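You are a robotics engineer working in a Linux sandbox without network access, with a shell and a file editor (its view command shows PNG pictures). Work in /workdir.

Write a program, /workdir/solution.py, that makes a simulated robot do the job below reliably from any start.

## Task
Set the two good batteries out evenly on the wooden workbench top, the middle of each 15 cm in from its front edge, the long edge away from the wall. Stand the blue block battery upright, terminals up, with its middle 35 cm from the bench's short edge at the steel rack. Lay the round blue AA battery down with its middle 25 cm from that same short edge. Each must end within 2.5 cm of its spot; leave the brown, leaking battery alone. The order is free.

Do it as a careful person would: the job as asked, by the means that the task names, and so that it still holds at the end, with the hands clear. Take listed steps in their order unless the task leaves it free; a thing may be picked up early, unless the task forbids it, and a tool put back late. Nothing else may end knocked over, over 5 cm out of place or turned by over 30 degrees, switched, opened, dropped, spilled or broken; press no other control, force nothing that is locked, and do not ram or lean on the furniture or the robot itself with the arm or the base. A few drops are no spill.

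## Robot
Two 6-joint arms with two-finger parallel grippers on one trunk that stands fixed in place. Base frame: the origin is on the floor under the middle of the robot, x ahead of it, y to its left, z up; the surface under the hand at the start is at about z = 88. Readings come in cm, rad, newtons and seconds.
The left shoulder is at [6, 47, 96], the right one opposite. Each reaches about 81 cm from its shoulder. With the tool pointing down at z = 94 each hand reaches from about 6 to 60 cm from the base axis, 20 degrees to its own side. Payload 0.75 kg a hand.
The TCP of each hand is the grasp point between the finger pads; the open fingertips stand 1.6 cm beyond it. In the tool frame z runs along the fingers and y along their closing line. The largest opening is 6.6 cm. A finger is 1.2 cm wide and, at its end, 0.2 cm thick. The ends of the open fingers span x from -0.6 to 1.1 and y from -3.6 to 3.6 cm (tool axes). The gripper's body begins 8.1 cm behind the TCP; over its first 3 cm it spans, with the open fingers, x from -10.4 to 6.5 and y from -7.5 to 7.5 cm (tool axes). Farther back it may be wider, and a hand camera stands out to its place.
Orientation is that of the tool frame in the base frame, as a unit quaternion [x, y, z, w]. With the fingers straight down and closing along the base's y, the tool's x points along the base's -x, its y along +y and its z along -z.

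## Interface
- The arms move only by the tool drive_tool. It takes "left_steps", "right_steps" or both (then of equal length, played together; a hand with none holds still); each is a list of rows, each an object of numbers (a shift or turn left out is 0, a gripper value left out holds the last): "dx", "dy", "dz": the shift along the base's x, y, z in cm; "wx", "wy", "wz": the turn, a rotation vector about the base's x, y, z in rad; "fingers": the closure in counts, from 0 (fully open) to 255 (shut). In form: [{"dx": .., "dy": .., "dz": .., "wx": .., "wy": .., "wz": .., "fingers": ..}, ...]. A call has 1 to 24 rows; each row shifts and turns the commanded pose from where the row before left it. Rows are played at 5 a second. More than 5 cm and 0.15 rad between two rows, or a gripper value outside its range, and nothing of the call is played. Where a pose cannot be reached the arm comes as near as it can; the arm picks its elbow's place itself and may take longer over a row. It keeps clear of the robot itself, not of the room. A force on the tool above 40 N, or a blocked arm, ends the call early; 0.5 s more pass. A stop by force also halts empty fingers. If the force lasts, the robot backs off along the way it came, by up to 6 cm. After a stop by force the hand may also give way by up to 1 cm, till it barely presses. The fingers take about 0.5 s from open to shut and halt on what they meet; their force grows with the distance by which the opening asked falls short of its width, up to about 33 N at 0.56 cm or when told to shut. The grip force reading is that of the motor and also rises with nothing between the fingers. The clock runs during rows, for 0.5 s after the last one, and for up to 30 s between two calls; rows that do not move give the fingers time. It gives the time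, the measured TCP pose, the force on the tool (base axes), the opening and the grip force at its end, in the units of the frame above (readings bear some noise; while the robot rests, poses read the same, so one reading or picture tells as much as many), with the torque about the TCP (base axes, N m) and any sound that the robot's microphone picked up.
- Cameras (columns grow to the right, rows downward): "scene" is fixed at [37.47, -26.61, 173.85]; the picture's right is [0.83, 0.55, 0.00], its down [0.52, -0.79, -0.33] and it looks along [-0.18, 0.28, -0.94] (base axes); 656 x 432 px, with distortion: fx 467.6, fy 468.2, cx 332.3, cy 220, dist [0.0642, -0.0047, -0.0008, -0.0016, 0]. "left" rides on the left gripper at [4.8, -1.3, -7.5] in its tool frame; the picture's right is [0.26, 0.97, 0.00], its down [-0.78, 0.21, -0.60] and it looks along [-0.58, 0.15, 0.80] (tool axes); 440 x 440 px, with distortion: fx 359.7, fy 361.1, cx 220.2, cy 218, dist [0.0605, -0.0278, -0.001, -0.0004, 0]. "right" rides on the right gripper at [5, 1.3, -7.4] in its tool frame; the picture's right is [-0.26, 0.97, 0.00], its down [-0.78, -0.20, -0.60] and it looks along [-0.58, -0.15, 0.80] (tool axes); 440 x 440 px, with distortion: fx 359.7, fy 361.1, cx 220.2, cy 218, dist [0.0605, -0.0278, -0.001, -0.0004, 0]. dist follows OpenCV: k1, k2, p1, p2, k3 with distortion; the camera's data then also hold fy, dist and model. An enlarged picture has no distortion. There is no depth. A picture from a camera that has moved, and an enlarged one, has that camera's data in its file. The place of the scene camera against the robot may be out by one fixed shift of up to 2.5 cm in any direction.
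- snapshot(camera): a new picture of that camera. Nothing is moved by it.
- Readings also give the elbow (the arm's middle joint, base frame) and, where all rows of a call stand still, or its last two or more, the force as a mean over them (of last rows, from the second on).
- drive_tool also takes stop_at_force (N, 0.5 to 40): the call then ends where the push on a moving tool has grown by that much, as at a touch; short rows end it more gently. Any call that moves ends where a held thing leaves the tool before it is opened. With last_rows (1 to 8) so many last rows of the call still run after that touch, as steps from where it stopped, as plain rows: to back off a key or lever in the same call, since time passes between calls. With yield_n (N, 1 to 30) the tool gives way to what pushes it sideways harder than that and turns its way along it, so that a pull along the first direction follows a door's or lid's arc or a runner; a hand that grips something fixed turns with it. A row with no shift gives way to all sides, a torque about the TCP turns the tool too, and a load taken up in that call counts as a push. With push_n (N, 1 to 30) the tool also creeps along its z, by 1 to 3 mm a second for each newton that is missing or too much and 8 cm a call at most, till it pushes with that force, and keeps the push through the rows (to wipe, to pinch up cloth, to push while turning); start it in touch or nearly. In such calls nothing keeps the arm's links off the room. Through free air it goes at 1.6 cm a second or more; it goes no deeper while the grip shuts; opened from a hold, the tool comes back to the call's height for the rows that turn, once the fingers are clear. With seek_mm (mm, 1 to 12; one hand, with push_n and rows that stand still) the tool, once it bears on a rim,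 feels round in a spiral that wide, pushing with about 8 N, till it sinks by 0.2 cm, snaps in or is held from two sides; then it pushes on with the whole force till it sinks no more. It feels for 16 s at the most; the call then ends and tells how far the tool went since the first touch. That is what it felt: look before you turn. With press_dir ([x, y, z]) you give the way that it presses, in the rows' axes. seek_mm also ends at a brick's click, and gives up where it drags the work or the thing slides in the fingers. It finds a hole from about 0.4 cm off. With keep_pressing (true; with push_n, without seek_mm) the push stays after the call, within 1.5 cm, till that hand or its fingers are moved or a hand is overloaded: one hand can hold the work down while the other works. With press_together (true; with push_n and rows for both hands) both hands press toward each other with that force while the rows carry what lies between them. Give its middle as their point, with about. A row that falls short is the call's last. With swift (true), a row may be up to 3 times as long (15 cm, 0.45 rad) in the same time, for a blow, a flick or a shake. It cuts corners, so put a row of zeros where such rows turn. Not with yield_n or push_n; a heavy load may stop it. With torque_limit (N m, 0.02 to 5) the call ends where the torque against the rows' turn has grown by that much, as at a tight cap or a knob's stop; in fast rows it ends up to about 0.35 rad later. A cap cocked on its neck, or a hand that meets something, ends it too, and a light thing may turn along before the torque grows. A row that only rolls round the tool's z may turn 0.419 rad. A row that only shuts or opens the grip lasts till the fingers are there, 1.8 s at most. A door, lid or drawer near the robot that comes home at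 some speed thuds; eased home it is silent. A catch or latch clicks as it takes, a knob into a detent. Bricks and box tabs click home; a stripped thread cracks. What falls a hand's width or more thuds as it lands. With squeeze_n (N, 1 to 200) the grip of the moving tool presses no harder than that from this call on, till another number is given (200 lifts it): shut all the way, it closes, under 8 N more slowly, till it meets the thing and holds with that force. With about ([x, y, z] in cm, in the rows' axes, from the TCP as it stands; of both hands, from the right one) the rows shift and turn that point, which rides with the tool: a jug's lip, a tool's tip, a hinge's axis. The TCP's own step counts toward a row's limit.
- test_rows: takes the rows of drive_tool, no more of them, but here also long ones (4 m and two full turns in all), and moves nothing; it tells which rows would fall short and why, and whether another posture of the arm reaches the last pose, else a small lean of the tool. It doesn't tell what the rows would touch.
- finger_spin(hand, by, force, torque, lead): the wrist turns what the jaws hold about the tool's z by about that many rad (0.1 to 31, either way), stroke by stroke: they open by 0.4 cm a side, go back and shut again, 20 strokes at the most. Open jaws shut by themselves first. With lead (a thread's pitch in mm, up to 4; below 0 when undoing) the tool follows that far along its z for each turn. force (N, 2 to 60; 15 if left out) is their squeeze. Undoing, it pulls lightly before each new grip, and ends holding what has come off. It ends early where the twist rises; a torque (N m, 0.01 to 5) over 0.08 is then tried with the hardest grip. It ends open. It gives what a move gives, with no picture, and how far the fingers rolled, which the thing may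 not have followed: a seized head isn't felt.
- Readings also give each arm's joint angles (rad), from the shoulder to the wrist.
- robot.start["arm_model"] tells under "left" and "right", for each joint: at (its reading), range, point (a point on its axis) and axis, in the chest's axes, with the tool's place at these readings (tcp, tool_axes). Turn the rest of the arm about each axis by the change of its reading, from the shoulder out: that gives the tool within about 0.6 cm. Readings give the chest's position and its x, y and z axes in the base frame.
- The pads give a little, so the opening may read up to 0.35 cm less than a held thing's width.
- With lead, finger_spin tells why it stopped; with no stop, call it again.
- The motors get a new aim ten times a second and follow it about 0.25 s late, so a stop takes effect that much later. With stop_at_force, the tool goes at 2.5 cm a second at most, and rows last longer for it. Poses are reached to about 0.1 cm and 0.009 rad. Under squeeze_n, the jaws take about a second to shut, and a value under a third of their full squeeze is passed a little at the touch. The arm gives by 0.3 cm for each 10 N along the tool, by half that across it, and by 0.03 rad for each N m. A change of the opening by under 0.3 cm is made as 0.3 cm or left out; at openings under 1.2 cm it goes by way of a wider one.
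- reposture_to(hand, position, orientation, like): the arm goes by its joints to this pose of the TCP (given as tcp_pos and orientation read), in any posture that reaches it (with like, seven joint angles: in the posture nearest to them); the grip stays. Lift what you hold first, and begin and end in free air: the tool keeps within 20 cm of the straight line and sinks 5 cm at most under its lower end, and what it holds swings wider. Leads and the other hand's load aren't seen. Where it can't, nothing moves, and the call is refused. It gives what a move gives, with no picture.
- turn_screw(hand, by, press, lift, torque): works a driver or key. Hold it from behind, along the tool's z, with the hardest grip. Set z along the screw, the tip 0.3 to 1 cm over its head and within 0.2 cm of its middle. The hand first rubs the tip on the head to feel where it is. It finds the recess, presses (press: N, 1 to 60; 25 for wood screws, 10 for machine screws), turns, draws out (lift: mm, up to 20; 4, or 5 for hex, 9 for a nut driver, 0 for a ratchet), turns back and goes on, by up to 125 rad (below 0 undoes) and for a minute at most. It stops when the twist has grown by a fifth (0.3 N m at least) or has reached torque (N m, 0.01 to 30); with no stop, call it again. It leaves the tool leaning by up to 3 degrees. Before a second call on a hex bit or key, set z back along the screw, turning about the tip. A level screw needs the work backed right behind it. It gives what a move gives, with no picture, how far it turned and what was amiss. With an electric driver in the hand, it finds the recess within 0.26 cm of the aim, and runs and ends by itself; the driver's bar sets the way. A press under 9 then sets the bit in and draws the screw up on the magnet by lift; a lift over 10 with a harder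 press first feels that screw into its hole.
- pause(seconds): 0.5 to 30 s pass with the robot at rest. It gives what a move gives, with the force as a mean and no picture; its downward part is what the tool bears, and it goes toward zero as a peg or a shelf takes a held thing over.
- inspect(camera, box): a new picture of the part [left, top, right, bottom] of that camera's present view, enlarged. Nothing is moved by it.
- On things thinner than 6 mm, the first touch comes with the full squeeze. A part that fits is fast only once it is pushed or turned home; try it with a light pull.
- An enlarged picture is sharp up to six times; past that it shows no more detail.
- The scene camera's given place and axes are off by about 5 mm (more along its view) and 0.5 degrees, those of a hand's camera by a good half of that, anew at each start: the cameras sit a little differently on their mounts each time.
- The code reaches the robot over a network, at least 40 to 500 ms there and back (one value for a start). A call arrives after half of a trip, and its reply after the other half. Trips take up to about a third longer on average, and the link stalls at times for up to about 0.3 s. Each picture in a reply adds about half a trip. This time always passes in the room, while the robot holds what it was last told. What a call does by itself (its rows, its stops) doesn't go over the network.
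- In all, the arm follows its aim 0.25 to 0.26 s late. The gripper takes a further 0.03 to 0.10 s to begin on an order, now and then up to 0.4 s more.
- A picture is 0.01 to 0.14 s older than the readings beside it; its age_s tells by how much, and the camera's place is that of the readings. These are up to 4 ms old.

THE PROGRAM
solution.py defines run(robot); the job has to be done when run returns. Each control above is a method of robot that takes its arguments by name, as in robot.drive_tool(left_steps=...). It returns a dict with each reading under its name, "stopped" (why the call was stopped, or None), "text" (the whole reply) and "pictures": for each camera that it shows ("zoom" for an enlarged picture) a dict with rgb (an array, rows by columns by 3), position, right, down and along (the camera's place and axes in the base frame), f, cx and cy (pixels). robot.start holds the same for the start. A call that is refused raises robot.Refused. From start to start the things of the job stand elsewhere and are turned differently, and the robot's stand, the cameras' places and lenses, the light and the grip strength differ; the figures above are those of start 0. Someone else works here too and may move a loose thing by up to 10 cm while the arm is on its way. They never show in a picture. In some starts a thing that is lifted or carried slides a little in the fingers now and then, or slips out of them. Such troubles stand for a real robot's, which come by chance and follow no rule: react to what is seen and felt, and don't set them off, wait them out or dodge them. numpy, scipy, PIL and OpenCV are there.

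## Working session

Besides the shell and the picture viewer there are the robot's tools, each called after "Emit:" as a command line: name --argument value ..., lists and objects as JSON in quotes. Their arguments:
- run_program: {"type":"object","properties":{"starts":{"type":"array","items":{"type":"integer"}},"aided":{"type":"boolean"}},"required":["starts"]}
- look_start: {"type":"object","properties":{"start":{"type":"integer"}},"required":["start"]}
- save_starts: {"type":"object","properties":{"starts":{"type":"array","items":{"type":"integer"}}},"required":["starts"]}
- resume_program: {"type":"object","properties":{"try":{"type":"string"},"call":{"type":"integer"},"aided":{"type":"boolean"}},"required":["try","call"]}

Start 0 reads:
time_s: 0.0
left_tcp_pos: [28.72, 4.28, 109.94]
left_orientation: [0.001, 1.0, 0.006, -0.004]
left_contact_force: [-0.7, 1.1, -0.5]
left_ft_torque: [0.02, -0.01, 0.0]
left_width: 6.59
left_gripper_force: 0.1
left_joint angles: [1.08, 0.564, 0.0, 0.606, 0.003, 1.986, 1.08]
left_elbow: [15.9, 28.39, 118.19]
right_tcp_pos: [30.59, -17.76, 107.98]
right_orientation: [0.0, 1.0, -0.004, -0.004]
right_contact_force: [-0.7, -0.1, 0.2]
right_ft_torque: [0.03, -0.01, 0.01]
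right_width: 6.59
right_gripper_force: 0.2
right_joint angles: [0.869, 0.087, 0.0, 1.396, 0.003, 1.67, 0.869]
right_elbow: [11.5, -40.5, 125.41]
chest position: [0.01, 0.0, 95.99]
chest axes: [[1.0, -0.0002, 0.0], [0.0002, 1.0, 0.0], [0.0, 0.0, 1.0]]
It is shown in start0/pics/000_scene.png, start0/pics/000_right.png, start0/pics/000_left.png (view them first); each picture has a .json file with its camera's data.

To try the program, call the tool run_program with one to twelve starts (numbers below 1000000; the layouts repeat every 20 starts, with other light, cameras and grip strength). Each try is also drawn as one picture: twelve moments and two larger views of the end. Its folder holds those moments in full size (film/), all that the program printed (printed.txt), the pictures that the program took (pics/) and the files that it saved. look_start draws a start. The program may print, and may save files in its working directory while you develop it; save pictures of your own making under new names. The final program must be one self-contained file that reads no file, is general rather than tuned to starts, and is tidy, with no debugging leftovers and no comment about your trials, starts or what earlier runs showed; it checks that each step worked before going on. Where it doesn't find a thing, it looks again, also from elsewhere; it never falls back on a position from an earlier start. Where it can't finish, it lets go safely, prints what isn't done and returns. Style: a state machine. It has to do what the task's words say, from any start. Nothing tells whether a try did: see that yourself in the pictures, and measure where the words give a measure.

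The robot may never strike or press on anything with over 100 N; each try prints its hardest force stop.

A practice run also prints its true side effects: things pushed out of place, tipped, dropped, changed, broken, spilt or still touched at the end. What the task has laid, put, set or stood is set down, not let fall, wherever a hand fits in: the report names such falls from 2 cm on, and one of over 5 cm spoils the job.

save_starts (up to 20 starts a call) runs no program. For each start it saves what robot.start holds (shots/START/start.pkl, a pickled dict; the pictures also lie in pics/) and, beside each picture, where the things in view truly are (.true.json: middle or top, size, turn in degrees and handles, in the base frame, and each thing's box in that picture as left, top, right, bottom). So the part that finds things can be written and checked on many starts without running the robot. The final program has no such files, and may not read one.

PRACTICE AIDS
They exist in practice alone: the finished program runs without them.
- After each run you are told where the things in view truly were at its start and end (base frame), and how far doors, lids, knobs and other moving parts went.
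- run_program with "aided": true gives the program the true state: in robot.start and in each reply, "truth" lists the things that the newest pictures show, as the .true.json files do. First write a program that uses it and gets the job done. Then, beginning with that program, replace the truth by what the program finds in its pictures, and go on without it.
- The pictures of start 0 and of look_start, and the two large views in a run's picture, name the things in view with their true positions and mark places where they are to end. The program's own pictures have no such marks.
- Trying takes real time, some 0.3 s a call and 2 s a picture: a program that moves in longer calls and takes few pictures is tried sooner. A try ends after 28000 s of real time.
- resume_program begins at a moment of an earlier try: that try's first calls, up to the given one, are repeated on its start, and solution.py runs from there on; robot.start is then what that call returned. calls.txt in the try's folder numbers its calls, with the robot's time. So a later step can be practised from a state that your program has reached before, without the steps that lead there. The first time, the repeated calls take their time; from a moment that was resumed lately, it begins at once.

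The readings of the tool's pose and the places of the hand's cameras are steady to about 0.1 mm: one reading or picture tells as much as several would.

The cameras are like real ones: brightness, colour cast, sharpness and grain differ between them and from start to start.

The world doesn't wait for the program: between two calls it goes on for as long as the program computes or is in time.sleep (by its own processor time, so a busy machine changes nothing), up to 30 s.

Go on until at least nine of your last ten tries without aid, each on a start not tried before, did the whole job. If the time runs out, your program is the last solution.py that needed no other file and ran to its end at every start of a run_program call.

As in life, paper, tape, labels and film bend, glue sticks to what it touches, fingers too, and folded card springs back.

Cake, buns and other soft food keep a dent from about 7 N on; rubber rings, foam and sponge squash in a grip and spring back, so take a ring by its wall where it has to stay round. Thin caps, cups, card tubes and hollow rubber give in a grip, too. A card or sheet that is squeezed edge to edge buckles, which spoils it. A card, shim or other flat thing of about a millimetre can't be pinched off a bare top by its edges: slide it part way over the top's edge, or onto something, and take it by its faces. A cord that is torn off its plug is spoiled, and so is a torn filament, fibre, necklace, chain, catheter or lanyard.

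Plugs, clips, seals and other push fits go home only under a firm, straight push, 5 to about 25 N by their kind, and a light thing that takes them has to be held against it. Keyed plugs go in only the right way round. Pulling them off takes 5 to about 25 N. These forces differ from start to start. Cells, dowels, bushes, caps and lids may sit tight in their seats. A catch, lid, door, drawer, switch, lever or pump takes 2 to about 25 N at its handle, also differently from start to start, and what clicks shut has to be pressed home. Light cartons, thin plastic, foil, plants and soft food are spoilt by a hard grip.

```bash
cd /workdir && ls -laR . | head -50 && cat start0/pics/*.json && nproc && python3 -V
```

```text
.:
total 16
drwxr-xr-x  4 agent agent 4096 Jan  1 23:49 .
drwxr-xr-x 22 root  root  4096 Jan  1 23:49 ..
drwxr-xr-x  2 agent agent 4096 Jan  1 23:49 pics
drwxr-xr-x  3 agent agent 4096 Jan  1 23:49 start0

./pics:
total 8
drwxr-xr-x 2 agent agent 4096 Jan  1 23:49 .
drwxr-xr-x 4 agent agent 4096 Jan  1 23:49 ..

./start0:
total 12
drwxr-xr-x 3 agent agent 4096 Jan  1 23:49 .
drwxr-xr-x 4 agent agent 4096 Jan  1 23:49 ..
drwxr-xr-x 2 agent agent 4096 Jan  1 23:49 pics

./start0/pics:
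total 964
drwxr-xr-x 2 agent agent   4096 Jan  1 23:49 .
drwxr-xr-x 3 agent agent   4096 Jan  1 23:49 ..
-rw-r--r-- 1 agent agent    274 Jan  1  1970 000_left.json
-rw-r--r-- 1 agent agent 242651 Jan  1  1970 000_left.png
-rw-r--r-- 1 agent agent    276 Jan  1  1970 000_right.json
-rw-r--r-- 1 agent agent 266723 Jan  1  1970 000_right.png
-rw-r--r-- 1 agent agent    275 Jan  1  1970 000_scene.json
-rw-r--r-- 1 agent agent 449542 Jan  1  1970 000_scene.png
{"position": [23.89, 2.81, 117.32], "right": [-0.2528, 0.9675, 0.0136], "down": [0.7806, 0.1957, 0.5937], "along": [0.5717, 0.1607, -0.8045], "f": 359.7, "cx": 220.2, "cy": 218.0, "fy": 361.1, "dist": [0.0605, -0.0278, -0.001, -0.0004, 0], "model": "radial", "age_s": 0.039}{"position": [25.6, -16.46, 115.49], "right": [0.2575, 0.9662, -0.0092], "down": [0.7802, -0.2024, 0.5919], "along": [0.5701, -0.1596, -0.806], "f": 359.7, "cx": 220.2, "cy": 218.0, "fy": 361.1, "dist": [0.0605, -0.0278, -0.001, -0.0004, 0], "model": "radial", "age_s": 0.038}{"position": [37.47, -26.61, 173.85], "right": [0.8329, 0.5534, 0.0], "down": [0.5222, -0.786, -0.3309], "along": [-0.1831, 0.2756, -0.9437], "f": 467.6, "cx": 332.3, "cy": 220.0, "fy": 468.2, "dist": [0.0642, -0.0047, -0.0008, -0.0016, 0], "model": "radial", "age_s": 0.105}2
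Python 3.13.15
```

View /workdir/start0/pics/000_scene.png

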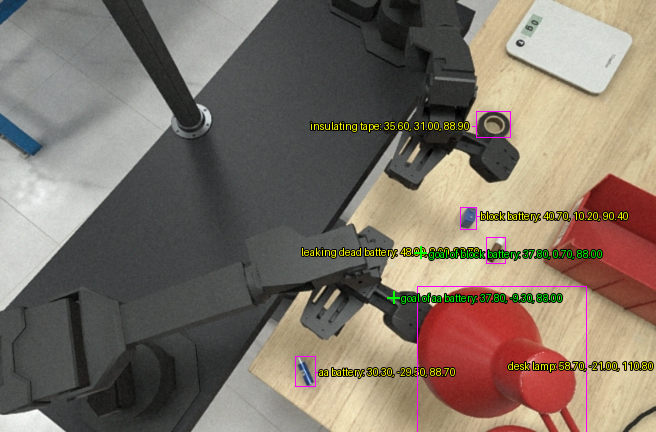

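View /workdir/start0/pics/000_right.png

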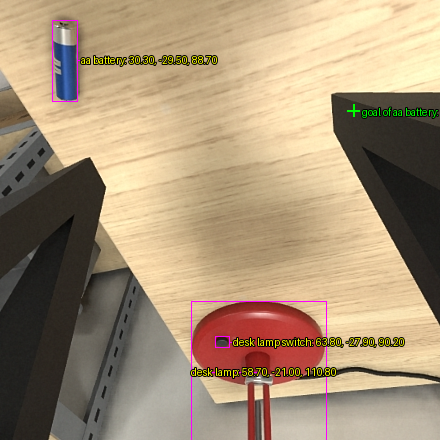

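View /workdir/start0/pics/000_left.png

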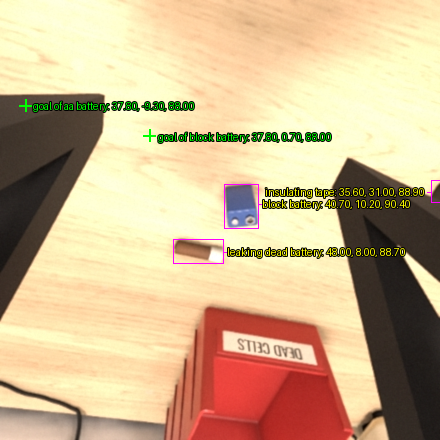

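Emit:
save_starts --starts '[0,1,2,3,4,5,6,7,8,9,10,11,12,13,14,15,16,17,18,19]'

```text
shots/0: start.pkl, pics/000_scene.true.json, pics/000_right.true.json, pics/000_left.true.json
shots/1: start.pkl, pics/000_scene.true.json, pics/000_right.true.json, pics/000_left.true.json
shots/2: start.pkl, pics/000_scene.true.json, pics/000_right.true.json, pics/000_left.true.json
shots/3: start.pkl, pics/000_scene.true.json, pics/000_right.true.json, pics/000_left.true.json
shots/4: start.pkl, pics/000_scene.true.json, pics/000_right.true.json, pics/000_left.true.json
shots/5: start.pkl, pics/000_scene.true.json, pics/000_right.true.json, pics/000_left.true.json
shots/6: start.pkl, pics/000_scene.true.json, pics/000_right.true.json, pics/000_left.true.json
shots/7: start.pkl, pics/000_scene.true.json, pics/000_right.true.json, pics/000_left.true.json
shots/8: start.pkl, pics/000_scene.true.json, pics/000_right.true.json, pics/000_left.true.json
shots/9: start.pkl, pics/000_scene.true.json, pics/000_right.true.json, pics/000_left.true.json
shots/10: start.pkl, pics/000_scene.true.json, pics/000_right.true.json, pics/000_left.true.json
shots/11: start.pkl, pics/000_scene.true.json, pics/000_right.true.json, pics/000_left.true.json
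shots/12: start.pkl, pics/000_scene.true.json, pics/000_right.true.json, pics/000_left.true.json
shots/13: start.pkl, pics/000_scene.true.json, pics/000_right.true.json, pics/000_left.true.json
shots/14: start.pkl, pics/000_scene.true.json, pics/000_right.true.json, pics/000_left.true.json
shots/15: start.pkl, pics/000_scene.true.json, pics/000_right.true.json, pics/000_left.true.json
shots/16: start.pkl, pics/000_scene.true.json, pics/000_right.true.json, pics/000_left.true.json
shots/17: start.pkl, pics/000_scene.true.json, pics/000_right.true.json, pics/000_left.true.json
shots/18: start.pkl, pics/000_scene.true.json, pics/000_right.true.json, pics/000_left.true.json
shots/19: start.pkl, pics/000_scene.true.json, pics/000_right.true.json, pics/000_left.true.json
```

```bash
cd /workdir && ls -R shots/0 && cat shots/0/pics/000_scene.true.json && python3 -c "
import pickle
s=pickle.load(open('shots/0/start.pkl','rb'))
for k,v in s.items():
    if k=='pictures':
        for c,p in v.items(): print(c,{a:(b if a!='rgb' else b.shape) for a,b in p.items()})
    else: print(k,repr(v))
"
```

```text
shots/0:
pics
start.pkl

shots/0/pics:
000_left.json
000_left.png
000_left.true.json
000_right.json
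000_right.png
000_right.true.json
000_scene.json
000_scene.png
000_scene.true.json
{"time_s": 0.0, "things": [{"name": "block battery", "centre": [40.7, 10.2, 90.4], "size": [2.6, 1.8, 4.8], "yaw": 112.0, "tilt": 0, "foot_top_z": [88.0, 92.8], "box": [460, 207, 476, 229]}, {"name": "workbench top", "top": [52.6, 45.0, 88.0], "size": [158.8, 60.8], "yaw": -90.0}, {"name": "aa battery", "centre": [30.3, -29.5, 88.7], "size": [5.0, 1.4, 1.5], "yaw": -30.0, "tilt": 0, "foot_top_z": [88.0, 89.4], "box": [295, 356, 315, 386]}, {"name": "leaking dead battery", "centre": [48.0, 8.0, 88.7], "size": [5.0, 1.4, 1.4], "yaw": -90.0, "tilt": 0, "foot_top_z": [88.0, 89.4], "box": [486, 237, 505, 263]}, {"name": "desk lamp", "centre": [58.7, -21.0, 110.8], "size": [17.0, 37.4, 45.6], "yaw": -110.0, "tilt": 0, "foot_top_z": [88.0, 133.6], "box": [417, 286, 586, 443]}, {"name": "insulating tape", "centre": [35.6, 31.0, 88.9], "size": [6.2, 6.2, 1.9], "yaw": -90.0, "tilt": 0, "foot_top_z": [88.0, 89.9], "box": [476, 111, 510, 137]}, {"name": "desk lamp switch", "centre": [63.8, -27.9, 90.2], "handles": [[63.8, -27.9, 90.5]], "moves": "slides", "axis": [0.0, 0.0, -1.0], "now": -0.0, "shut_open": [0.0, 0.2]}]}stopped None
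text 'time_s: 0.0\nleft_tcp_pos: [28.72, 4.28, 109.94]\nleft_orientation: [0.001, 1.0, 0.006, -0.004]\nleft_contact_force: [-0.7, 1.1, -0.5]\nleft_ft_torque: [0.02, -0.01, 0.0]\nleft_width: 6.59\nleft_gripper_force: 0.1\nleft_joint angles: [1.08, 0.564, 0.0, 0.606, 0.003, 1.986, 1.08]\nleft_elbow: [15.9, 28.39, 118.19]\nright_tcp_pos: [30.59, -17.76, 107.98]\nright_orientation: [0.0, 1.0, -0.004, -0.004]\nright_contact_force: [-0.7, -0.1, 0.2]\nright_ft_torque: [0.03, -0.01, 0.01]\nright_width: 6.59\nright_gripper_force: 0.2\nright_joint angles: [0.869, 0.087, 0.0, 1.396, 0.003, 1.67, 0.869]\nright_elbow: [11.5, -40.5, 125.41]\nchest position: [0.01, 0.0, 95.99]\nchest axes: [[1.0, -0.0002, 0.0], [0.0002, 1.0, 0.0], [0.0, 0.0, 1.0]]'
time_s 0.0
left_tcp_pos [28.72, 4.28, 109.94]
left_orientation [0.001, 1.0, 0.006, -0.004]
left_contact_force [-0.7, 1.1, -0.5]
left_ft_torque [0.02, -0.01, 0.0]
left_width 6.59
left_gripper_force 0.1
left_joint angles [1.08, 0.564, 0.0, 0.606, 0.003, 1.986, 1.08]
left_elbow [15.9, 28.39, 118.19]
right_tcp_pos [30.59, -17.76, 107.98]
right_orientation [0.0, 1.0, -0.004, -0.004]
right_contact_force [-0.7, -0.1, 0.2]
right_ft_torque [0.03, -0.01, 0.01]
right_width 6.59
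right_gripper_force 0.2
right_joint angles [0.869, 0.087, 0.0, 1.396, 0.003, 1.67, 0.869]
right_elbow [11.5, -40.5, 125.41]
chest position [0.01, 0.0, 95.99]
chest axes [[1.0, -0.0002, 0.0], [0.0002, 1.0, 0.0], [0.0, 0.0, 1.0]]
scene {'position': array([ 37.47, -26.61, 173.85]), 'right': array([0.8329, 0.5534, 0.    ]), 'down': array([ 0.5222, -0.786 , -0.3309]), 'along': array([-0.1831,  0.2756, -0.9437]), 'f': 467.6, 'cx': 332.3, 'cy': 220.0, 'fy': 468.2, 'dist': array([ 0.0642, -0.0047, -0.0008, -0.0016,  0.    ]), 'model': 'radial', 'age_s': 0.105, 'rgb': (432, 656, 3)}
right {'position': array([ 25.6 , -16.46, 115.49]), 'right': array([ 0.2575,  0.9662, -0.0092]), 'down': array([ 0.7802, -0.2024,  0.5919]), 'along': array([ 0.5701, -0.1596, -0.806 ]), 'f': 359.7, 'cx': 220.2, 'cy': 218.0, 'fy': 361.1, 'dist': array([ 0.0605, -0.0278, -0.001 , -0.0004,  0.    ]), 'model': 'radial', 'age_s': 0.038, 'rgb': (440, 440, 3)}
left {'position': array([ 23.89,   2.81, 117.32]), 'right': array([-0.2528,  0.9675,  0.0136]), 'down': array([0.7806, 0.1957, 0.5937]), 'along': array([ 0.5717,  0.1607, -0.8045]), 'f': 359.7, 'cx': 220.2, 'cy': 218.0, 'fy': 361.1, 'dist': array([ 0.0605, -0.0278, -0.001 , -0.0004,  0.    ]), 'model': 'radial', 'age_s': 0.039, 'rgb': (440, 440, 3)}
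arm_model {'left': {'at': [1.08106, 0.56304, 0.0, 0.6065, 0.00262, 1.98671, 1.08053], 'range': [[-3.05433, 3.05433], [-1.81514, 1.22173], [0.0, 0.0], [0.03491, 3.10669], [-3.05433, 3.05433], [-1.8326, 2.19911], [-3.05433, 3.05433]], 'point': [[6.0, 47.0, -4.8], [6.0, 47.0, 0.0], [6.0, 47.0, 0.0], [15.9, 28.43, 22.19], [24.56, 12.18, 30.01], [28.89, 4.06, 33.91], [28.8, 4.18, 23.44]], 'axis': [[0.0, 0.0, -1.0], [0.8824, 0.4704, 0.0], [0.0, 0.0, 0.0], [0.8824, 0.4704, 0.0], [-0.433, 0.8123, -0.3907], [0.8829, 0.4695, -0.0025], [0.009, -0.0116, 0.9999]], 'slides': [False, False, False, False, False, False, False], 'tcp': [28.72, 4.29, 13.94], 'tool_axes': [[-1.0, 0.0007, 0.0082], [0.0008, 0.9999, 0.0116], [-0.0082, 0.0116, -0.9999]]}, 'right': {'at': [0.86987, 0.08779, 0.0, 1.39609, 0.00279, 1.66958, 0.86848], 'range': [[-3.05433, 3.05433], [-1.81514, 1.22173], [0.0, 0.0], [0.03491, 3.10669], [-3.05433, 3.05433], [-1.8326, 2.19911], [-3.05433, 3.05433]], 'point': [[6.0, -47.0, -4.81], [6.0, -47.0, 0.0], [6.0, -47.0, 0.0], [11.52, -40.45, 29.36], [24.37, -25.23, 31.1], [30.8, -17.61, 31.96], [30.69, -17.69, 21.49]], 'axis': [[0.0, 0.0, 1.0], [-0.7643, 0.6449, 0.0], [0.0, 0.0, 0.0], [-0.7643, 0.6449, 0.0], [0.6425, 0.7614, 0.0867], [-0.7644, 0.6447, 0.0027], [-0.0098, -0.0074, -0.9999]], 'slides': [False, False, False, False, False, False, False], 'tcp': [30.61, -17.76, 11.99], 'tool_axes': [[-1.0, -0.0009, 0.009], [-0.001, 1.0, -0.0074], [-0.009, -0.0074, -0.9999]]}}
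```

```bash
cd /workdir && mkdir -p dev && cat > dev/summ.py <<'E'
import json,pickle,sys
for s in map(int,sys.argv[1:]):
    th={}
    for c in ['scene','left','right']:
        for t in json.load(open(f'shots/{s}/pics/000_{c}.true.json'))['things']:
            th.setdefault(t['name'],dict(t,cams=[]))['cams'].append(c[0]+('*' if 'box' in t else ''))
    st=pickle.load(open(f'shots/{s}/start.pkl','rb'))
    print('==',s,'L',st['left_tcp_pos'],'R',st['right_tcp_pos'],'chest',st['chest position'],'cam',st['pictures']['scene']['position'],st['pictures']['scene']['along'])
    for n,t in sorted(th.items()):
        print('   ',n,t.get('centre',t.get('top')),t.get('size'),t.get('yaw'),t.get('tilt'),t['cams'])
E
python3 dev/summ.py $(seq 0 19)
python3 -c "
from PIL import Image
for k in range(4):
    im=Image.new('RGB',(656+880,440*5))
    for i in range(5):
        s=k*5+i
        im.paste(Image.open(f'shots/{s}/pics/000_scene.png'),(0,440*i))
        im.paste(Image.open(f'shots/{s}/pics/000_right.png'),(656,440*i))
        im.paste(Image.open(f'shots/{s}/pics/000_left.png'),(656+440,440*i))
    im.save(f'dev/m{k}.png')
"
```

```text
== 0 L [28.72, 4.28, 109.94] R [30.59, -17.76, 107.98] chest [0.01, 0.0, 95.99] cam [ 37.47 -26.61 173.85] [-0.1831  0.2756 -0.9437]
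    aa battery [30.3, -29.5, 88.7] [5.0, 1.4, 1.5] -30.0 0 ['s*', 'l', 'r*']
    block battery [40.7, 10.2, 90.4] [2.6, 1.8, 4.8] 112.0 0 ['s*', 'l*', 'r']
    desk lamp [58.7, -21.0, 110.8] [17.0, 37.4, 45.6] -110.0 0 ['s*', 'l', 'r*']
    desk lamp switch [63.8, -27.9, 90.2] None None None ['s', 'l', 'r*']
    insulating tape [35.6, 31.0, 88.9] [6.2, 6.2, 1.9] -90.0 0 ['s*', 'l*', 'r']
    leaking dead battery [48.0, 8.0, 88.7] [5.0, 1.4, 1.4] -90.0 0 ['s*', 'l*', 'r']
    workbench top [52.6, 45.0, 88.0] [158.8, 60.8] -90.0 None ['s', 'l', 'r']
== 1 L [33.78, 70.78, 107.04] R [31.76, -15.78, 107.94] chest [-0.0, -0.01, 96.0] cam [ 36.23  30.15 198.47] [-0.0748 -0.2912 -0.9537]
    aa battery [37.1, -22.8, 88.7] [5.0, 1.4, 1.5] -30.0 0 ['s*', 'l', 'r*']
    block battery [44.7, 24.8, 90.4] [2.6, 1.8, 4.8] -76.0 0 ['s*', 'l', 'r']
    desk lamp [63.7, -21.0, 110.8] [17.0, 37.4, 45.6] -110.0 0 ['s*', 'l', 'r*']
    desk lamp switch [68.8, -27.9, 90.2] None None None ['s*', 'l', 'r*']
    insulating tape [40.6, 31.0, 88.9] [6.2, 6.2, 1.9] -90.0 0 ['s*', 'l', 'r']
    kitchen scale [44.6, 57.0, 88.9] [17.0, 22.0, 1.8] -90.0 0 ['s', 'l*', 'r']
    leaking dead battery [53.0, 8.0, 88.7] [5.0, 1.4, 1.4] -90.0 0 ['s*', 'l', 'r']
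    sponge [37.6, 87.0, 89.6] None None None ['s', 'l*', 'r']
== 2 L [28.58, 5.19, 107.79] R [30.23, -18.52, 107.93] chest [0.01, -0.0, 96.01] cam [-12.85 -22.62 205.3 ] [ 0.2913  0.1967 -0.9362]
    aa battery [29.2, -25.2, 88.7] [5.0, 1.4, 1.5] -30.0 0 ['s*', 'l', 'r*']
    battery bin [67.6, 13.0, 94.2] [15.0, 23.5, 12.5] -90.0 0 ['s*', 'l*', 'r']
    block battery [29.8, 11.5, 90.4] [2.6, 1.8, 4.8] 87.0 0 ['s*', 'l*', 'r']
    desk lamp [58.7, -26.0, 110.8] [17.0, 37.4, 45.6] -110.0 0 ['s*', 'l', 'r*']
    desk lamp switch [63.8, -32.9, 90.2] None None None ['s*', 'l', 'r*']
    insulating tape [35.6, 26.0, 88.9] [6.2, 6.2, 1.9] -90.0 0 ['s*', 'l*', 'r']
    leaking dead battery [48.0, 3.0, 88.7] [5.0, 1.4, 1.4] -90.0 0 ['s*', 'l*', 'r']
    right workbench drawer [40.3, 4.6, 75.8] None None None ['s*', 'l', 'r']
    workbench top [52.6, 40.0, 88.0] [158.8, 60.8] -90.0 None ['s', 'l', 'r']
== 3 L [27.2, 10.13, 107.91] R [29.09, -20.18, 114.78] chest [0.02, 0.0, 96.01] cam [ 43.18 -13.99 212.84] [-0.1883  0.1164 -0.9752]
    aa battery [31.5, -27.1, 88.7] [5.0, 1.4, 1.5] -30.0 0 ['s*', 'l', 'r*']
    battery bin [67.6, 18.0, 94.2] [15.0, 23.5, 12.5] -90.0 0 ['s*', 'l*', 'r']
    block battery [36.9, 20.2, 90.4] [2.6, 1.8, 4.8] 61.0 0 ['s*', 'l*', 'r']
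    desk lamp [58.7, -21.0, 110.8] [17.0, 37.4, 45.6] -110.0 0 ['s*', 'l', 'r*']
    desk lamp switch [63.8, -27.9, 90.2] None None None ['s', 'l', 'r*']
    insulating tape [35.6, 31.0, 88.9] [6.2, 6.2, 1.9] -90.0 0 ['s*', 'l*', 'r']
    kitchen scale tare button [31.0, 51.5, 89.9] None None None ['s*', 'l', 'r']
    leaking dead battery [48.0, 8.0, 88.7] [5.0, 1.4, 1.4] -90.0 0 ['s*', 'l*', 'r']
    workbench top [52.6, 45.0, 88.0] [158.8, 60.8] -90.0 None ['s', 'l', 'r']
== 4 L [28.09, 7.26, 107.74] R [24.64, -15.37, 112.17] chest [-0.0, 0.01, 96.0] cam [ 37.28   9.45 172.53] [-0.2678 -0.1937 -0.9438]
    aa battery [30.7, -23.1, 88.7] [5.0, 1.4, 1.5] -30.0 0 ['s*', 'l', 'r*']
    battery bin [67.6, 18.0, 94.2] [15.0, 23.5, 12.5] -90.0 0 ['s', 'l*', 'r']
    block battery [30.9, 10.8, 90.4] [2.6, 1.8, 4.8] 121.0 0 ['s*', 'l*', 'r']
    desk lamp [58.7, -21.0, 110.8] [17.0, 37.4, 45.6] -110.0 0 ['s*', 'l', 'r*']
    insulating tape [35.6, 31.0, 88.9] [6.2, 6.2, 1.9] -90.0 0 ['s', 'l*', 'r']
    leaking dead battery [48.0, 8.0, 88.7] [5.0, 1.4, 1.4] -90.0 0 ['s', 'l*', 'r']
== 5 L [28.14, 7.02, 107.89] R [25.75, -13.35, 111.01] chest [-0.01, 0.01, 96.0] cam [ 51.5 -26.6 207. ] [-0.2338  0.221  -0.9468]
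    aa battery [34.4, -24.6, 88.7] [5.0, 1.4, 1.5] -30.0 0 ['s*', 'l', 'r*']
    battery bin [67.6, 18.0, 94.2] [15.0, 23.5, 12.5] -90.0 0 ['s*', 'l*', 'r']
    block battery [40.9, 15.7, 90.4] [2.6, 1.8, 4.8] -32.0 0 ['s*', 'l*', 'r']
    desk lamp [58.7, -21.0, 110.8] [17.0, 37.4, 45.6] -110.0 0 ['s*', 'l', 'r*']
    desk lamp switch [63.8, -27.9, 90.2] None None None ['s', 'l', 'r*']
    insulating tape [35.6, 31.0, 88.9] [6.2, 6.2, 1.9] -90.0 0 ['s*', 'l*', 'r']
    leaking dead battery [48.0, 8.0, 88.7] [5.0, 1.4, 1.4] -90.0 0 ['s*', 'l*', 'r']
    workbench top [52.6, 45.0, 88.0] [158.8, 60.8] -90.0 None ['s', 'l', 'r']
== 6 L [28.14, 7.08, 107.78] R [30.07, -18.69, 108.05] chest [0.01, -0.01, 96.01] cam [ 12.22   8.36 179.32] [ 0.2449 -0.127  -0.9612]
    aa battery [28.1, -19.3, 88.7] [5.0, 1.4, 1.5] -30.0 0 ['s*', 'l', 'r*']
    battery bin [67.6, 13.0, 94.2] [15.0, 23.5, 12.5] -90.0 0 ['s*', 'l*', 'r']
    block battery [45.8, 20.3, 90.4] [2.6, 1.8, 4.8] -47.0 0 ['s*', 'l*', 'r']
    desk lamp [58.7, -26.0, 110.8] [17.0, 37.4, 45.6] -110.0 0 ['s*', 'l', 'r*']
    desk lamp switch [63.8, -32.9, 90.2] None None None ['s', 'l', 'r*']
    insulating tape [35.6, 26.0, 88.9] [6.2, 6.2, 1.9] -90.0 0 ['s*', 'l*', 'r']
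    kitchen scale tare button [31.0, 46.5, 89.9] None None None ['s*', 'l', 'r']
    leaking dead battery [48.0, 3.0, 88.7] [5.0, 1.4, 1.4] -90.0 0 ['s*', 'l*', 'r']
    workbench top [52.6, 40.0, 88.0] [158.8, 60.8] -90.0 None ['s', 'l', 'r']
== 7 L [37.41, 65.59, 106.42] R [28.4, -21.18, 113.47] chest [0.01, 0.01, 96.0] cam [ 61.54  37.24 193.73] [-0.2895 -0.4036 -0.8679]
    aa battery [37.6, -32.5, 88.7] [5.0, 1.4, 1.5] -30.0 0 ['s*', 'l', 'r*']
    block battery [50.4, 13.5, 90.4] [2.6, 1.8, 4.8] -29.0 0 ['s*', 'l', 'r']
    desk lamp [63.7, -26.0, 110.8] [17.0, 37.4, 45.6] -110.0 0 ['s*', 'l', 'r*']
    insulating tape [40.6, 26.0, 88.9] [6.2, 6.2, 1.9] -90.0 0 ['s*', 'l', 'r']
    kitchen scale [44.6, 52.0, 88.9] [17.0, 22.0, 1.8] -90.0 0 ['s', 'l*', 'r']
    leaking dead battery [53.0, 3.0, 88.7] [5.0, 1.4, 1.4] -90.0 0 ['s*', 'l', 'r']
    sponge [37.6, 82.0, 89.6] None None None ['s', 'l*', 'r']
== 8 L [26.49, 11.97, 107.95] R [26.34, -12.11, 107.97] chest [0.02, 0.0, 96.01] cam [ 36.67   5.81 210.74] [-0.1561 -0.0686 -0.9854]
    aa battery [29.0, -22.5, 88.7] [5.0, 1.4, 1.5] -30.0 0 ['s*', 'l', 'r*']
    block battery [34.9, 18.7, 90.4] [2.6, 1.8, 4.8] -35.0 0 ['s*', 'l*', 'r']
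    desk lamp [63.7, -16.0, 110.8] [17.0, 37.4, 45.6] -110.0 0 ['s*', 'l', 'r*']
    insulating tape [40.6, 36.0, 88.9] [6.2, 6.2, 1.9] -90.0 0 ['s*', 'l*', 'r']
    leaking dead battery [53.0, 13.0, 88.7] [5.0, 1.4, 1.4] -90.0 0 ['s*', 'l*', 'r']
    right workbench drawer [45.3, 14.6, 75.8] None None None ['s', 'l*', 'r']
== 9 L [27.62, 8.99, 107.97] R [27.7, -8.53, 110.18] chest [0.01, -0.01, 96.01] cam [ 40.8   -5.18 177.89] [-0.2025  0.0928 -0.9749]
    aa battery [29.3, -19.9, 88.7] [5.0, 1.4, 1.5] -30.0 0 ['s*', 'l', 'r*']
    block battery [42.5, 20.1, 90.4] [2.6, 1.8, 4.8] 88.0 0 ['s*', 'l*', 'r']
    desk lamp [58.7, -16.0, 110.8] [17.0, 37.4, 45.6] -110.0 0 ['s*', 'l', 'r*']
    desk lamp switch [63.8, -22.9, 90.2] None None None ['s', 'l', 'r*']
    insulating tape [35.6, 36.0, 88.9] [6.2, 6.2, 1.9] -90.0 0 ['s*', 'l', 'r']
    leaking dead battery [48.0, 13.0, 88.7] [5.0, 1.4, 1.4] -90.0 0 ['s*', 'l*', 'r']
== 10 L [27.54, 9.22, 107.81] R [26.69, -11.51, 110.59] chest [-0.0, 0.0, 96.01] cam [ 28.1   29.91 208.28] [-0.0488 -0.2527 -0.9663]
    aa battery [24.8, -9.2, 88.7] [5.0, 1.4, 1.5] -30.0 0 ['s*', 'l', 'r*']
    block battery [37.9, 19.3, 90.4] [2.6, 1.8, 4.8] -178.0 0 ['s*', 'l*', 'r']
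    desk lamp [58.7, -21.0, 110.8] [17.0, 37.4, 45.6] -110.0 0 ['s*', 'l', 'r*']
    insulating tape [35.6, 31.0, 88.9] [6.2, 6.2, 1.9] -90.0 0 ['s*', 'l*', 'r']
    leaking dead battery [48.0, 8.0, 88.7] [5.0, 1.4, 1.4] -90.0 0 ['s*', 'l*', 'r']
== 11 L [30.76, 17.63, 112.09] R [27.32, -9.92, 107.85] chest [0.01, 0.0, 96.0] cam [ 31.45  31.95 169.99] [-0.0389 -0.3797 -0.9243]
    aa battery [33.7, -7.8, 88.7] [5.0, 1.4, 1.5] -30.0 0 ['s*', 'l', 'r*']
    block battery [41.9, 20.7, 90.4] [2.6, 1.8, 4.8] 14.0 0 ['s*', 'l*', 'r']
    desk lamp [63.7, -21.0, 110.8] [17.0, 37.4, 45.6] -110.0 0 ['s*', 'l', 'r*']
    insulating tape [40.6, 31.0, 88.9] [6.2, 6.2, 1.9] -90.0 0 ['s*', 'l*', 'r']
    leaking dead battery [53.0, 8.0, 88.7] [5.0, 1.4, 1.4] -90.0 0 ['s*', 'l*', 'r']
== 12 L [31.36, 16.55, 107.91] R [27.56, -9.05, 111.7] chest [-0.01, 0.0, 96.01] cam [ 33.1   35.09 173.16] [-0.1001 -0.3767 -0.9209]
    aa battery [26.0, -6.7, 88.7] [5.0, 1.4, 1.5] -30.0 0 ['s*', 'l', 'r*']
    battery bin [67.6, 18.0, 94.2] [15.0, 23.5, 12.5] -90.0 0 ['s*', 'l*', 'r*']
    block battery [42.6, 25.1, 90.4] [2.6, 1.8, 4.8] -159.0 0 ['s*', 'l*', 'r']
    desk lamp [58.5, -20.7, 110.8] [17.0, 37.4, 45.6] -114.0 0 ['s*', 'l', 'r*']
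    insulating tape [35.6, 31.0, 88.9] [6.2, 6.2, 1.9] -90.0 0 ['s*', 'l*', 'r']
    leaking dead battery [48.0, 8.0, 88.7] [5.0, 1.4, 1.4] -90.0 0 ['s*', 'l*', 'r']
== 13 L [26.68, 11.47, 112.41] R [26.53, -11.7, 107.88] chest [0.0, 0.01, 96.0] cam [ -2.19   4.92 210.26] [ 0.1811 -0.0607 -0.9816]
    aa battery [25.6, -16.1, 88.7] [5.0, 1.4, 1.5] -30.0 0 ['s*', 'l', 'r*']
    block battery [23.0, 19.5, 90.4] [2.6, 1.8, 4.8] 105.0 0 ['s*', 'l*', 'r']
    desk lamp [58.7, -21.0, 110.8] [17.0, 37.4, 45.6] -110.0 0 ['s*', 'l', 'r*']
    desk lamp switch [63.8, -27.9, 90.2] None None None ['s', 'l', 'r*']
    insulating tape [35.6, 31.0, 88.9] [6.2, 6.2, 1.9] -90.0 0 ['s*', 'l*', 'r']
    leaking dead battery [48.0, 8.0, 88.7] [5.0, 1.4, 1.4] -90.0 0 ['s*', 'l*', 'r']
    workbench top [52.6, 45.0, 88.0] [158.8, 60.8] -90.0 None ['s', 'l', 'r']
== 14 L [28.27, 6.59, 107.83] R [33.75, -24.76, 108.0] chest [-0.01, 0.01, 95.99] cam [  6.64   2.41 178.5 ] [ 0.166  -0.1173 -0.9791]
    aa battery [38.1, -29.0, 88.7] [5.0, 1.4, 1.5] -30.0 0 ['s*', 'l', 'r*']
    block battery [28.4, 11.0, 90.4] [2.6, 1.8, 4.8] -21.0 0 ['s*', 'l*', 'r']
    desk lamp [63.7, -21.0, 110.8] [17.0, 37.4, 45.6] -110.0 0 ['s*', 'l', 'r*']
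    desk lamp switch [68.8, -27.9, 90.2] None None None ['s', 'l', 'r*']
    insulating tape [40.6, 31.0, 88.9] [6.2, 6.2, 1.9] -90.0 0 ['s*', 'l*', 'r']
    leaking dead battery [53.0, 8.0, 88.7] [5.0, 1.4, 1.4] -90.0 0 ['s*', 'l*', 'r']
    right workbench drawer [45.3, 9.6, 75.8] None None None ['s*', 'l', 'r']
    workbench top [57.6, 45.0, 88.0] [158.8, 60.8] -90.0 None ['s', 'l', 'r']
== 15 L [36.49, 67.03, 106.58] R [28.92, -20.5, 112.5] chest [0.01, -0.02, 95.99] cam [ 50.93  47.78 189.98] [-0.2548 -0.468  -0.8462]
    aa battery [33.7, -22.3, 88.7] [5.0, 1.4, 1.5] -30.0 0 ['s*', 'l', 'r*']
    block battery [41.4, 15.5, 90.4] [2.6, 1.8, 4.8] -38.0 0 ['s*', 'l', 'r']
    bottom right parts cabinet drawer [74.1, 81.5, 90.9] None None None ['s', 'l*', 'r']
    desk lamp [58.7, -26.0, 110.8] [17.0, 37.4, 45.6] -110.0 0 ['s*', 'l', 'r*']
    desk lamp switch [63.8, -32.9, 90.2] None None None ['s*', 'l', 'r*']
    insulating tape [35.6, 26.0, 88.9] [6.2, 6.2, 1.9] -90.0 0 ['s*', 'l', 'r']
    kitchen scale [39.6, 52.0, 88.9] [17.0, 22.0, 1.8] -90.0 0 ['s', 'l*', 'r']
    leaking dead battery [48.0, 3.0, 88.7] [5.0, 1.4, 1.4] -90.0 0 ['s*', 'l', 'r']
    radio [73.8, 48.1, 97.6] [26.0, 8.6, 19.2] -86.0 0 ['s', 'l*', 'r']
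    sponge [32.6, 82.0, 89.6] None None None ['s', 'l*', 'r']
    third right parts cabinet drawer [74.1, 81.5, 98.2] None None None ['s', 'l*', 'r']
== 16 L [26.86, 11.14, 111.27] R [26.9, -10.91, 107.88] chest [-0.0, 0.01, 95.99] cam [ 41.29   0.82 176.87] [-0.2922 -0.0137 -0.9563]
    aa battery [28.0, -23.1, 88.7] [5.0, 1.4, 1.5] -30.0 0 ['s*', 'l', 'r*']
    block battery [36.0, 21.6, 90.4] [2.6, 1.8, 4.8] 113.0 0 ['s*', 'l*', 'r']
    desk lamp [58.7, -21.0, 110.8] [17.0, 37.4, 45.6] -110.0 0 ['s*', 'l', 'r*']
    desk lamp switch [63.8, -27.9, 90.2] None None None ['s', 'l', 'r*']
    insulating tape [35.6, 31.0, 88.9] [6.2, 6.2, 1.9] -90.0 0 ['s*', 'l*', 'r']
    leaking dead battery [48.0, 8.0, 88.7] [5.0, 1.4, 1.4] -90.0 0 ['s', 'l*', 'r']
    workbench top [52.6, 45.0, 88.0] [158.8, 60.8] -90.0 None ['s', 'l', 'r']
== 17 L [27.74, 8.65, 107.83] R [29.92, -18.99, 107.94] chest [-0.01, -0.01, 96.0] cam [ 30.91 -32.17 173.21] [-0.1238  0.3577 -0.9256]
    aa battery [25.4, -25.7, 88.7] [5.0, 1.4, 1.5] -30.0 0 ['s*', 'l', 'r*']
    battery bin [67.6, 18.0, 94.2] [15.0, 23.5, 12.5] -90.0 0 ['s*', 'l*', 'r']
    block battery [41.8, 9.5, 90.4] [2.6, 1.8, 4.8] -83.0 0 ['s*', 'l*', 'r']
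    desk lamp [58.7, -21.0, 110.8] [17.0, 37.4, 45.6] -110.0 0 ['s*', 'l', 'r*']
    desk lamp switch [63.8, -27.9, 90.2] None None None ['s', 'l', 'r*']
    insulating tape [35.6, 31.0, 88.9] [6.2, 6.2, 1.9] -90.0 0 ['s*', 'l*', 'r']
    leaking dead battery [48.0, 8.0, 88.7] [5.0, 1.4, 1.4] -90.0 0 ['s*', 'l*', 'r']
    workbench top [52.6, 45.0, 88.0] [158.8, 60.8] -90.0 None ['s', 'l', 'r']
== 18 L [35.47, 68.61, 106.83] R [34.79, -23.18, 107.98] chest [-0.01, 0.0, 96.01] cam [  3.71  33.01 192.64] [ 0.2757 -0.3603 -0.8912]
    aa battery [29.6, -21.2, 88.7] [5.0, 1.4, 1.5] -30.0 0 ['s*', 'l', 'r']
    block battery [47.5, 21.1, 90.4] [2.6, 1.8, 4.8] -144.0 0 ['s*', 'l', 'r']
    desk lamp [63.7, -26.0, 110.8] [17.0, 37.4, 45.6] -110.0 0 ['s*', 'l', 'r*']
    desk lamp switch [68.8, -32.9, 90.2] None None None ['s*', 'l', 'r*']
    kitchen scale [44.6, 52.0, 88.9] [17.0, 22.0, 1.8] -90.0 0 ['s*', 'l*', 'r']
    leaking dead battery [53.0, 3.0, 88.7] [5.0, 1.4, 1.4] -90.0 0 ['s*', 'l', 'r']
    right workbench drawer [45.3, 4.6, 75.8] None None None ['s*', 'l', 'r']
    sponge [37.6, 82.0, 89.6] None None None ['s', 'l*', 'r']
    workbench top [57.6, 40.0, 88.0] [158.8, 60.8] -90.0 None ['s', 'l', 'r']
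== 19 L [28.7, 4.62, 107.82] R [30.15, -18.65, 107.95] chest [0.03, 0.01, 96.01] cam [ 12.98  25.66 209.3 ] [ 0.072  -0.2513 -0.9652]
    aa battery [25.7, -27.6, 88.7] [5.0, 1.4, 1.5] -30.0 0 ['s*', 'l', 'r*']
    battery bin [67.6, 18.0, 94.2] [15.0, 23.5, 12.5] -90.0 0 ['s*', 'l*', 'r']
    block battery [38.6, 13.9, 90.4] [2.6, 1.8, 4.8] -13.0 0 ['s*', 'l*', 'r']
    desk lamp [58.7, -21.0, 110.8] [17.0, 37.4, 45.6] -110.0 0 ['s*', 'l', 'r*']
    desk lamp switch [63.8, -27.9, 90.2] None None None ['s', 'l', 'r*']
    insulating tape [35.6, 31.0, 88.9] [6.2, 6.2, 1.9] -90.0 0 ['s*', 'l', 'r']
    leaking dead battery [48.0, 8.0, 88.7] [5.0, 1.4, 1.4] -90.0 0 ['s*', 'l*', 'r']
    workbench top [52.6, 45.0, 88.0] [158.8, 60.8] -90.0 None ['s', 'l', 'r']
```

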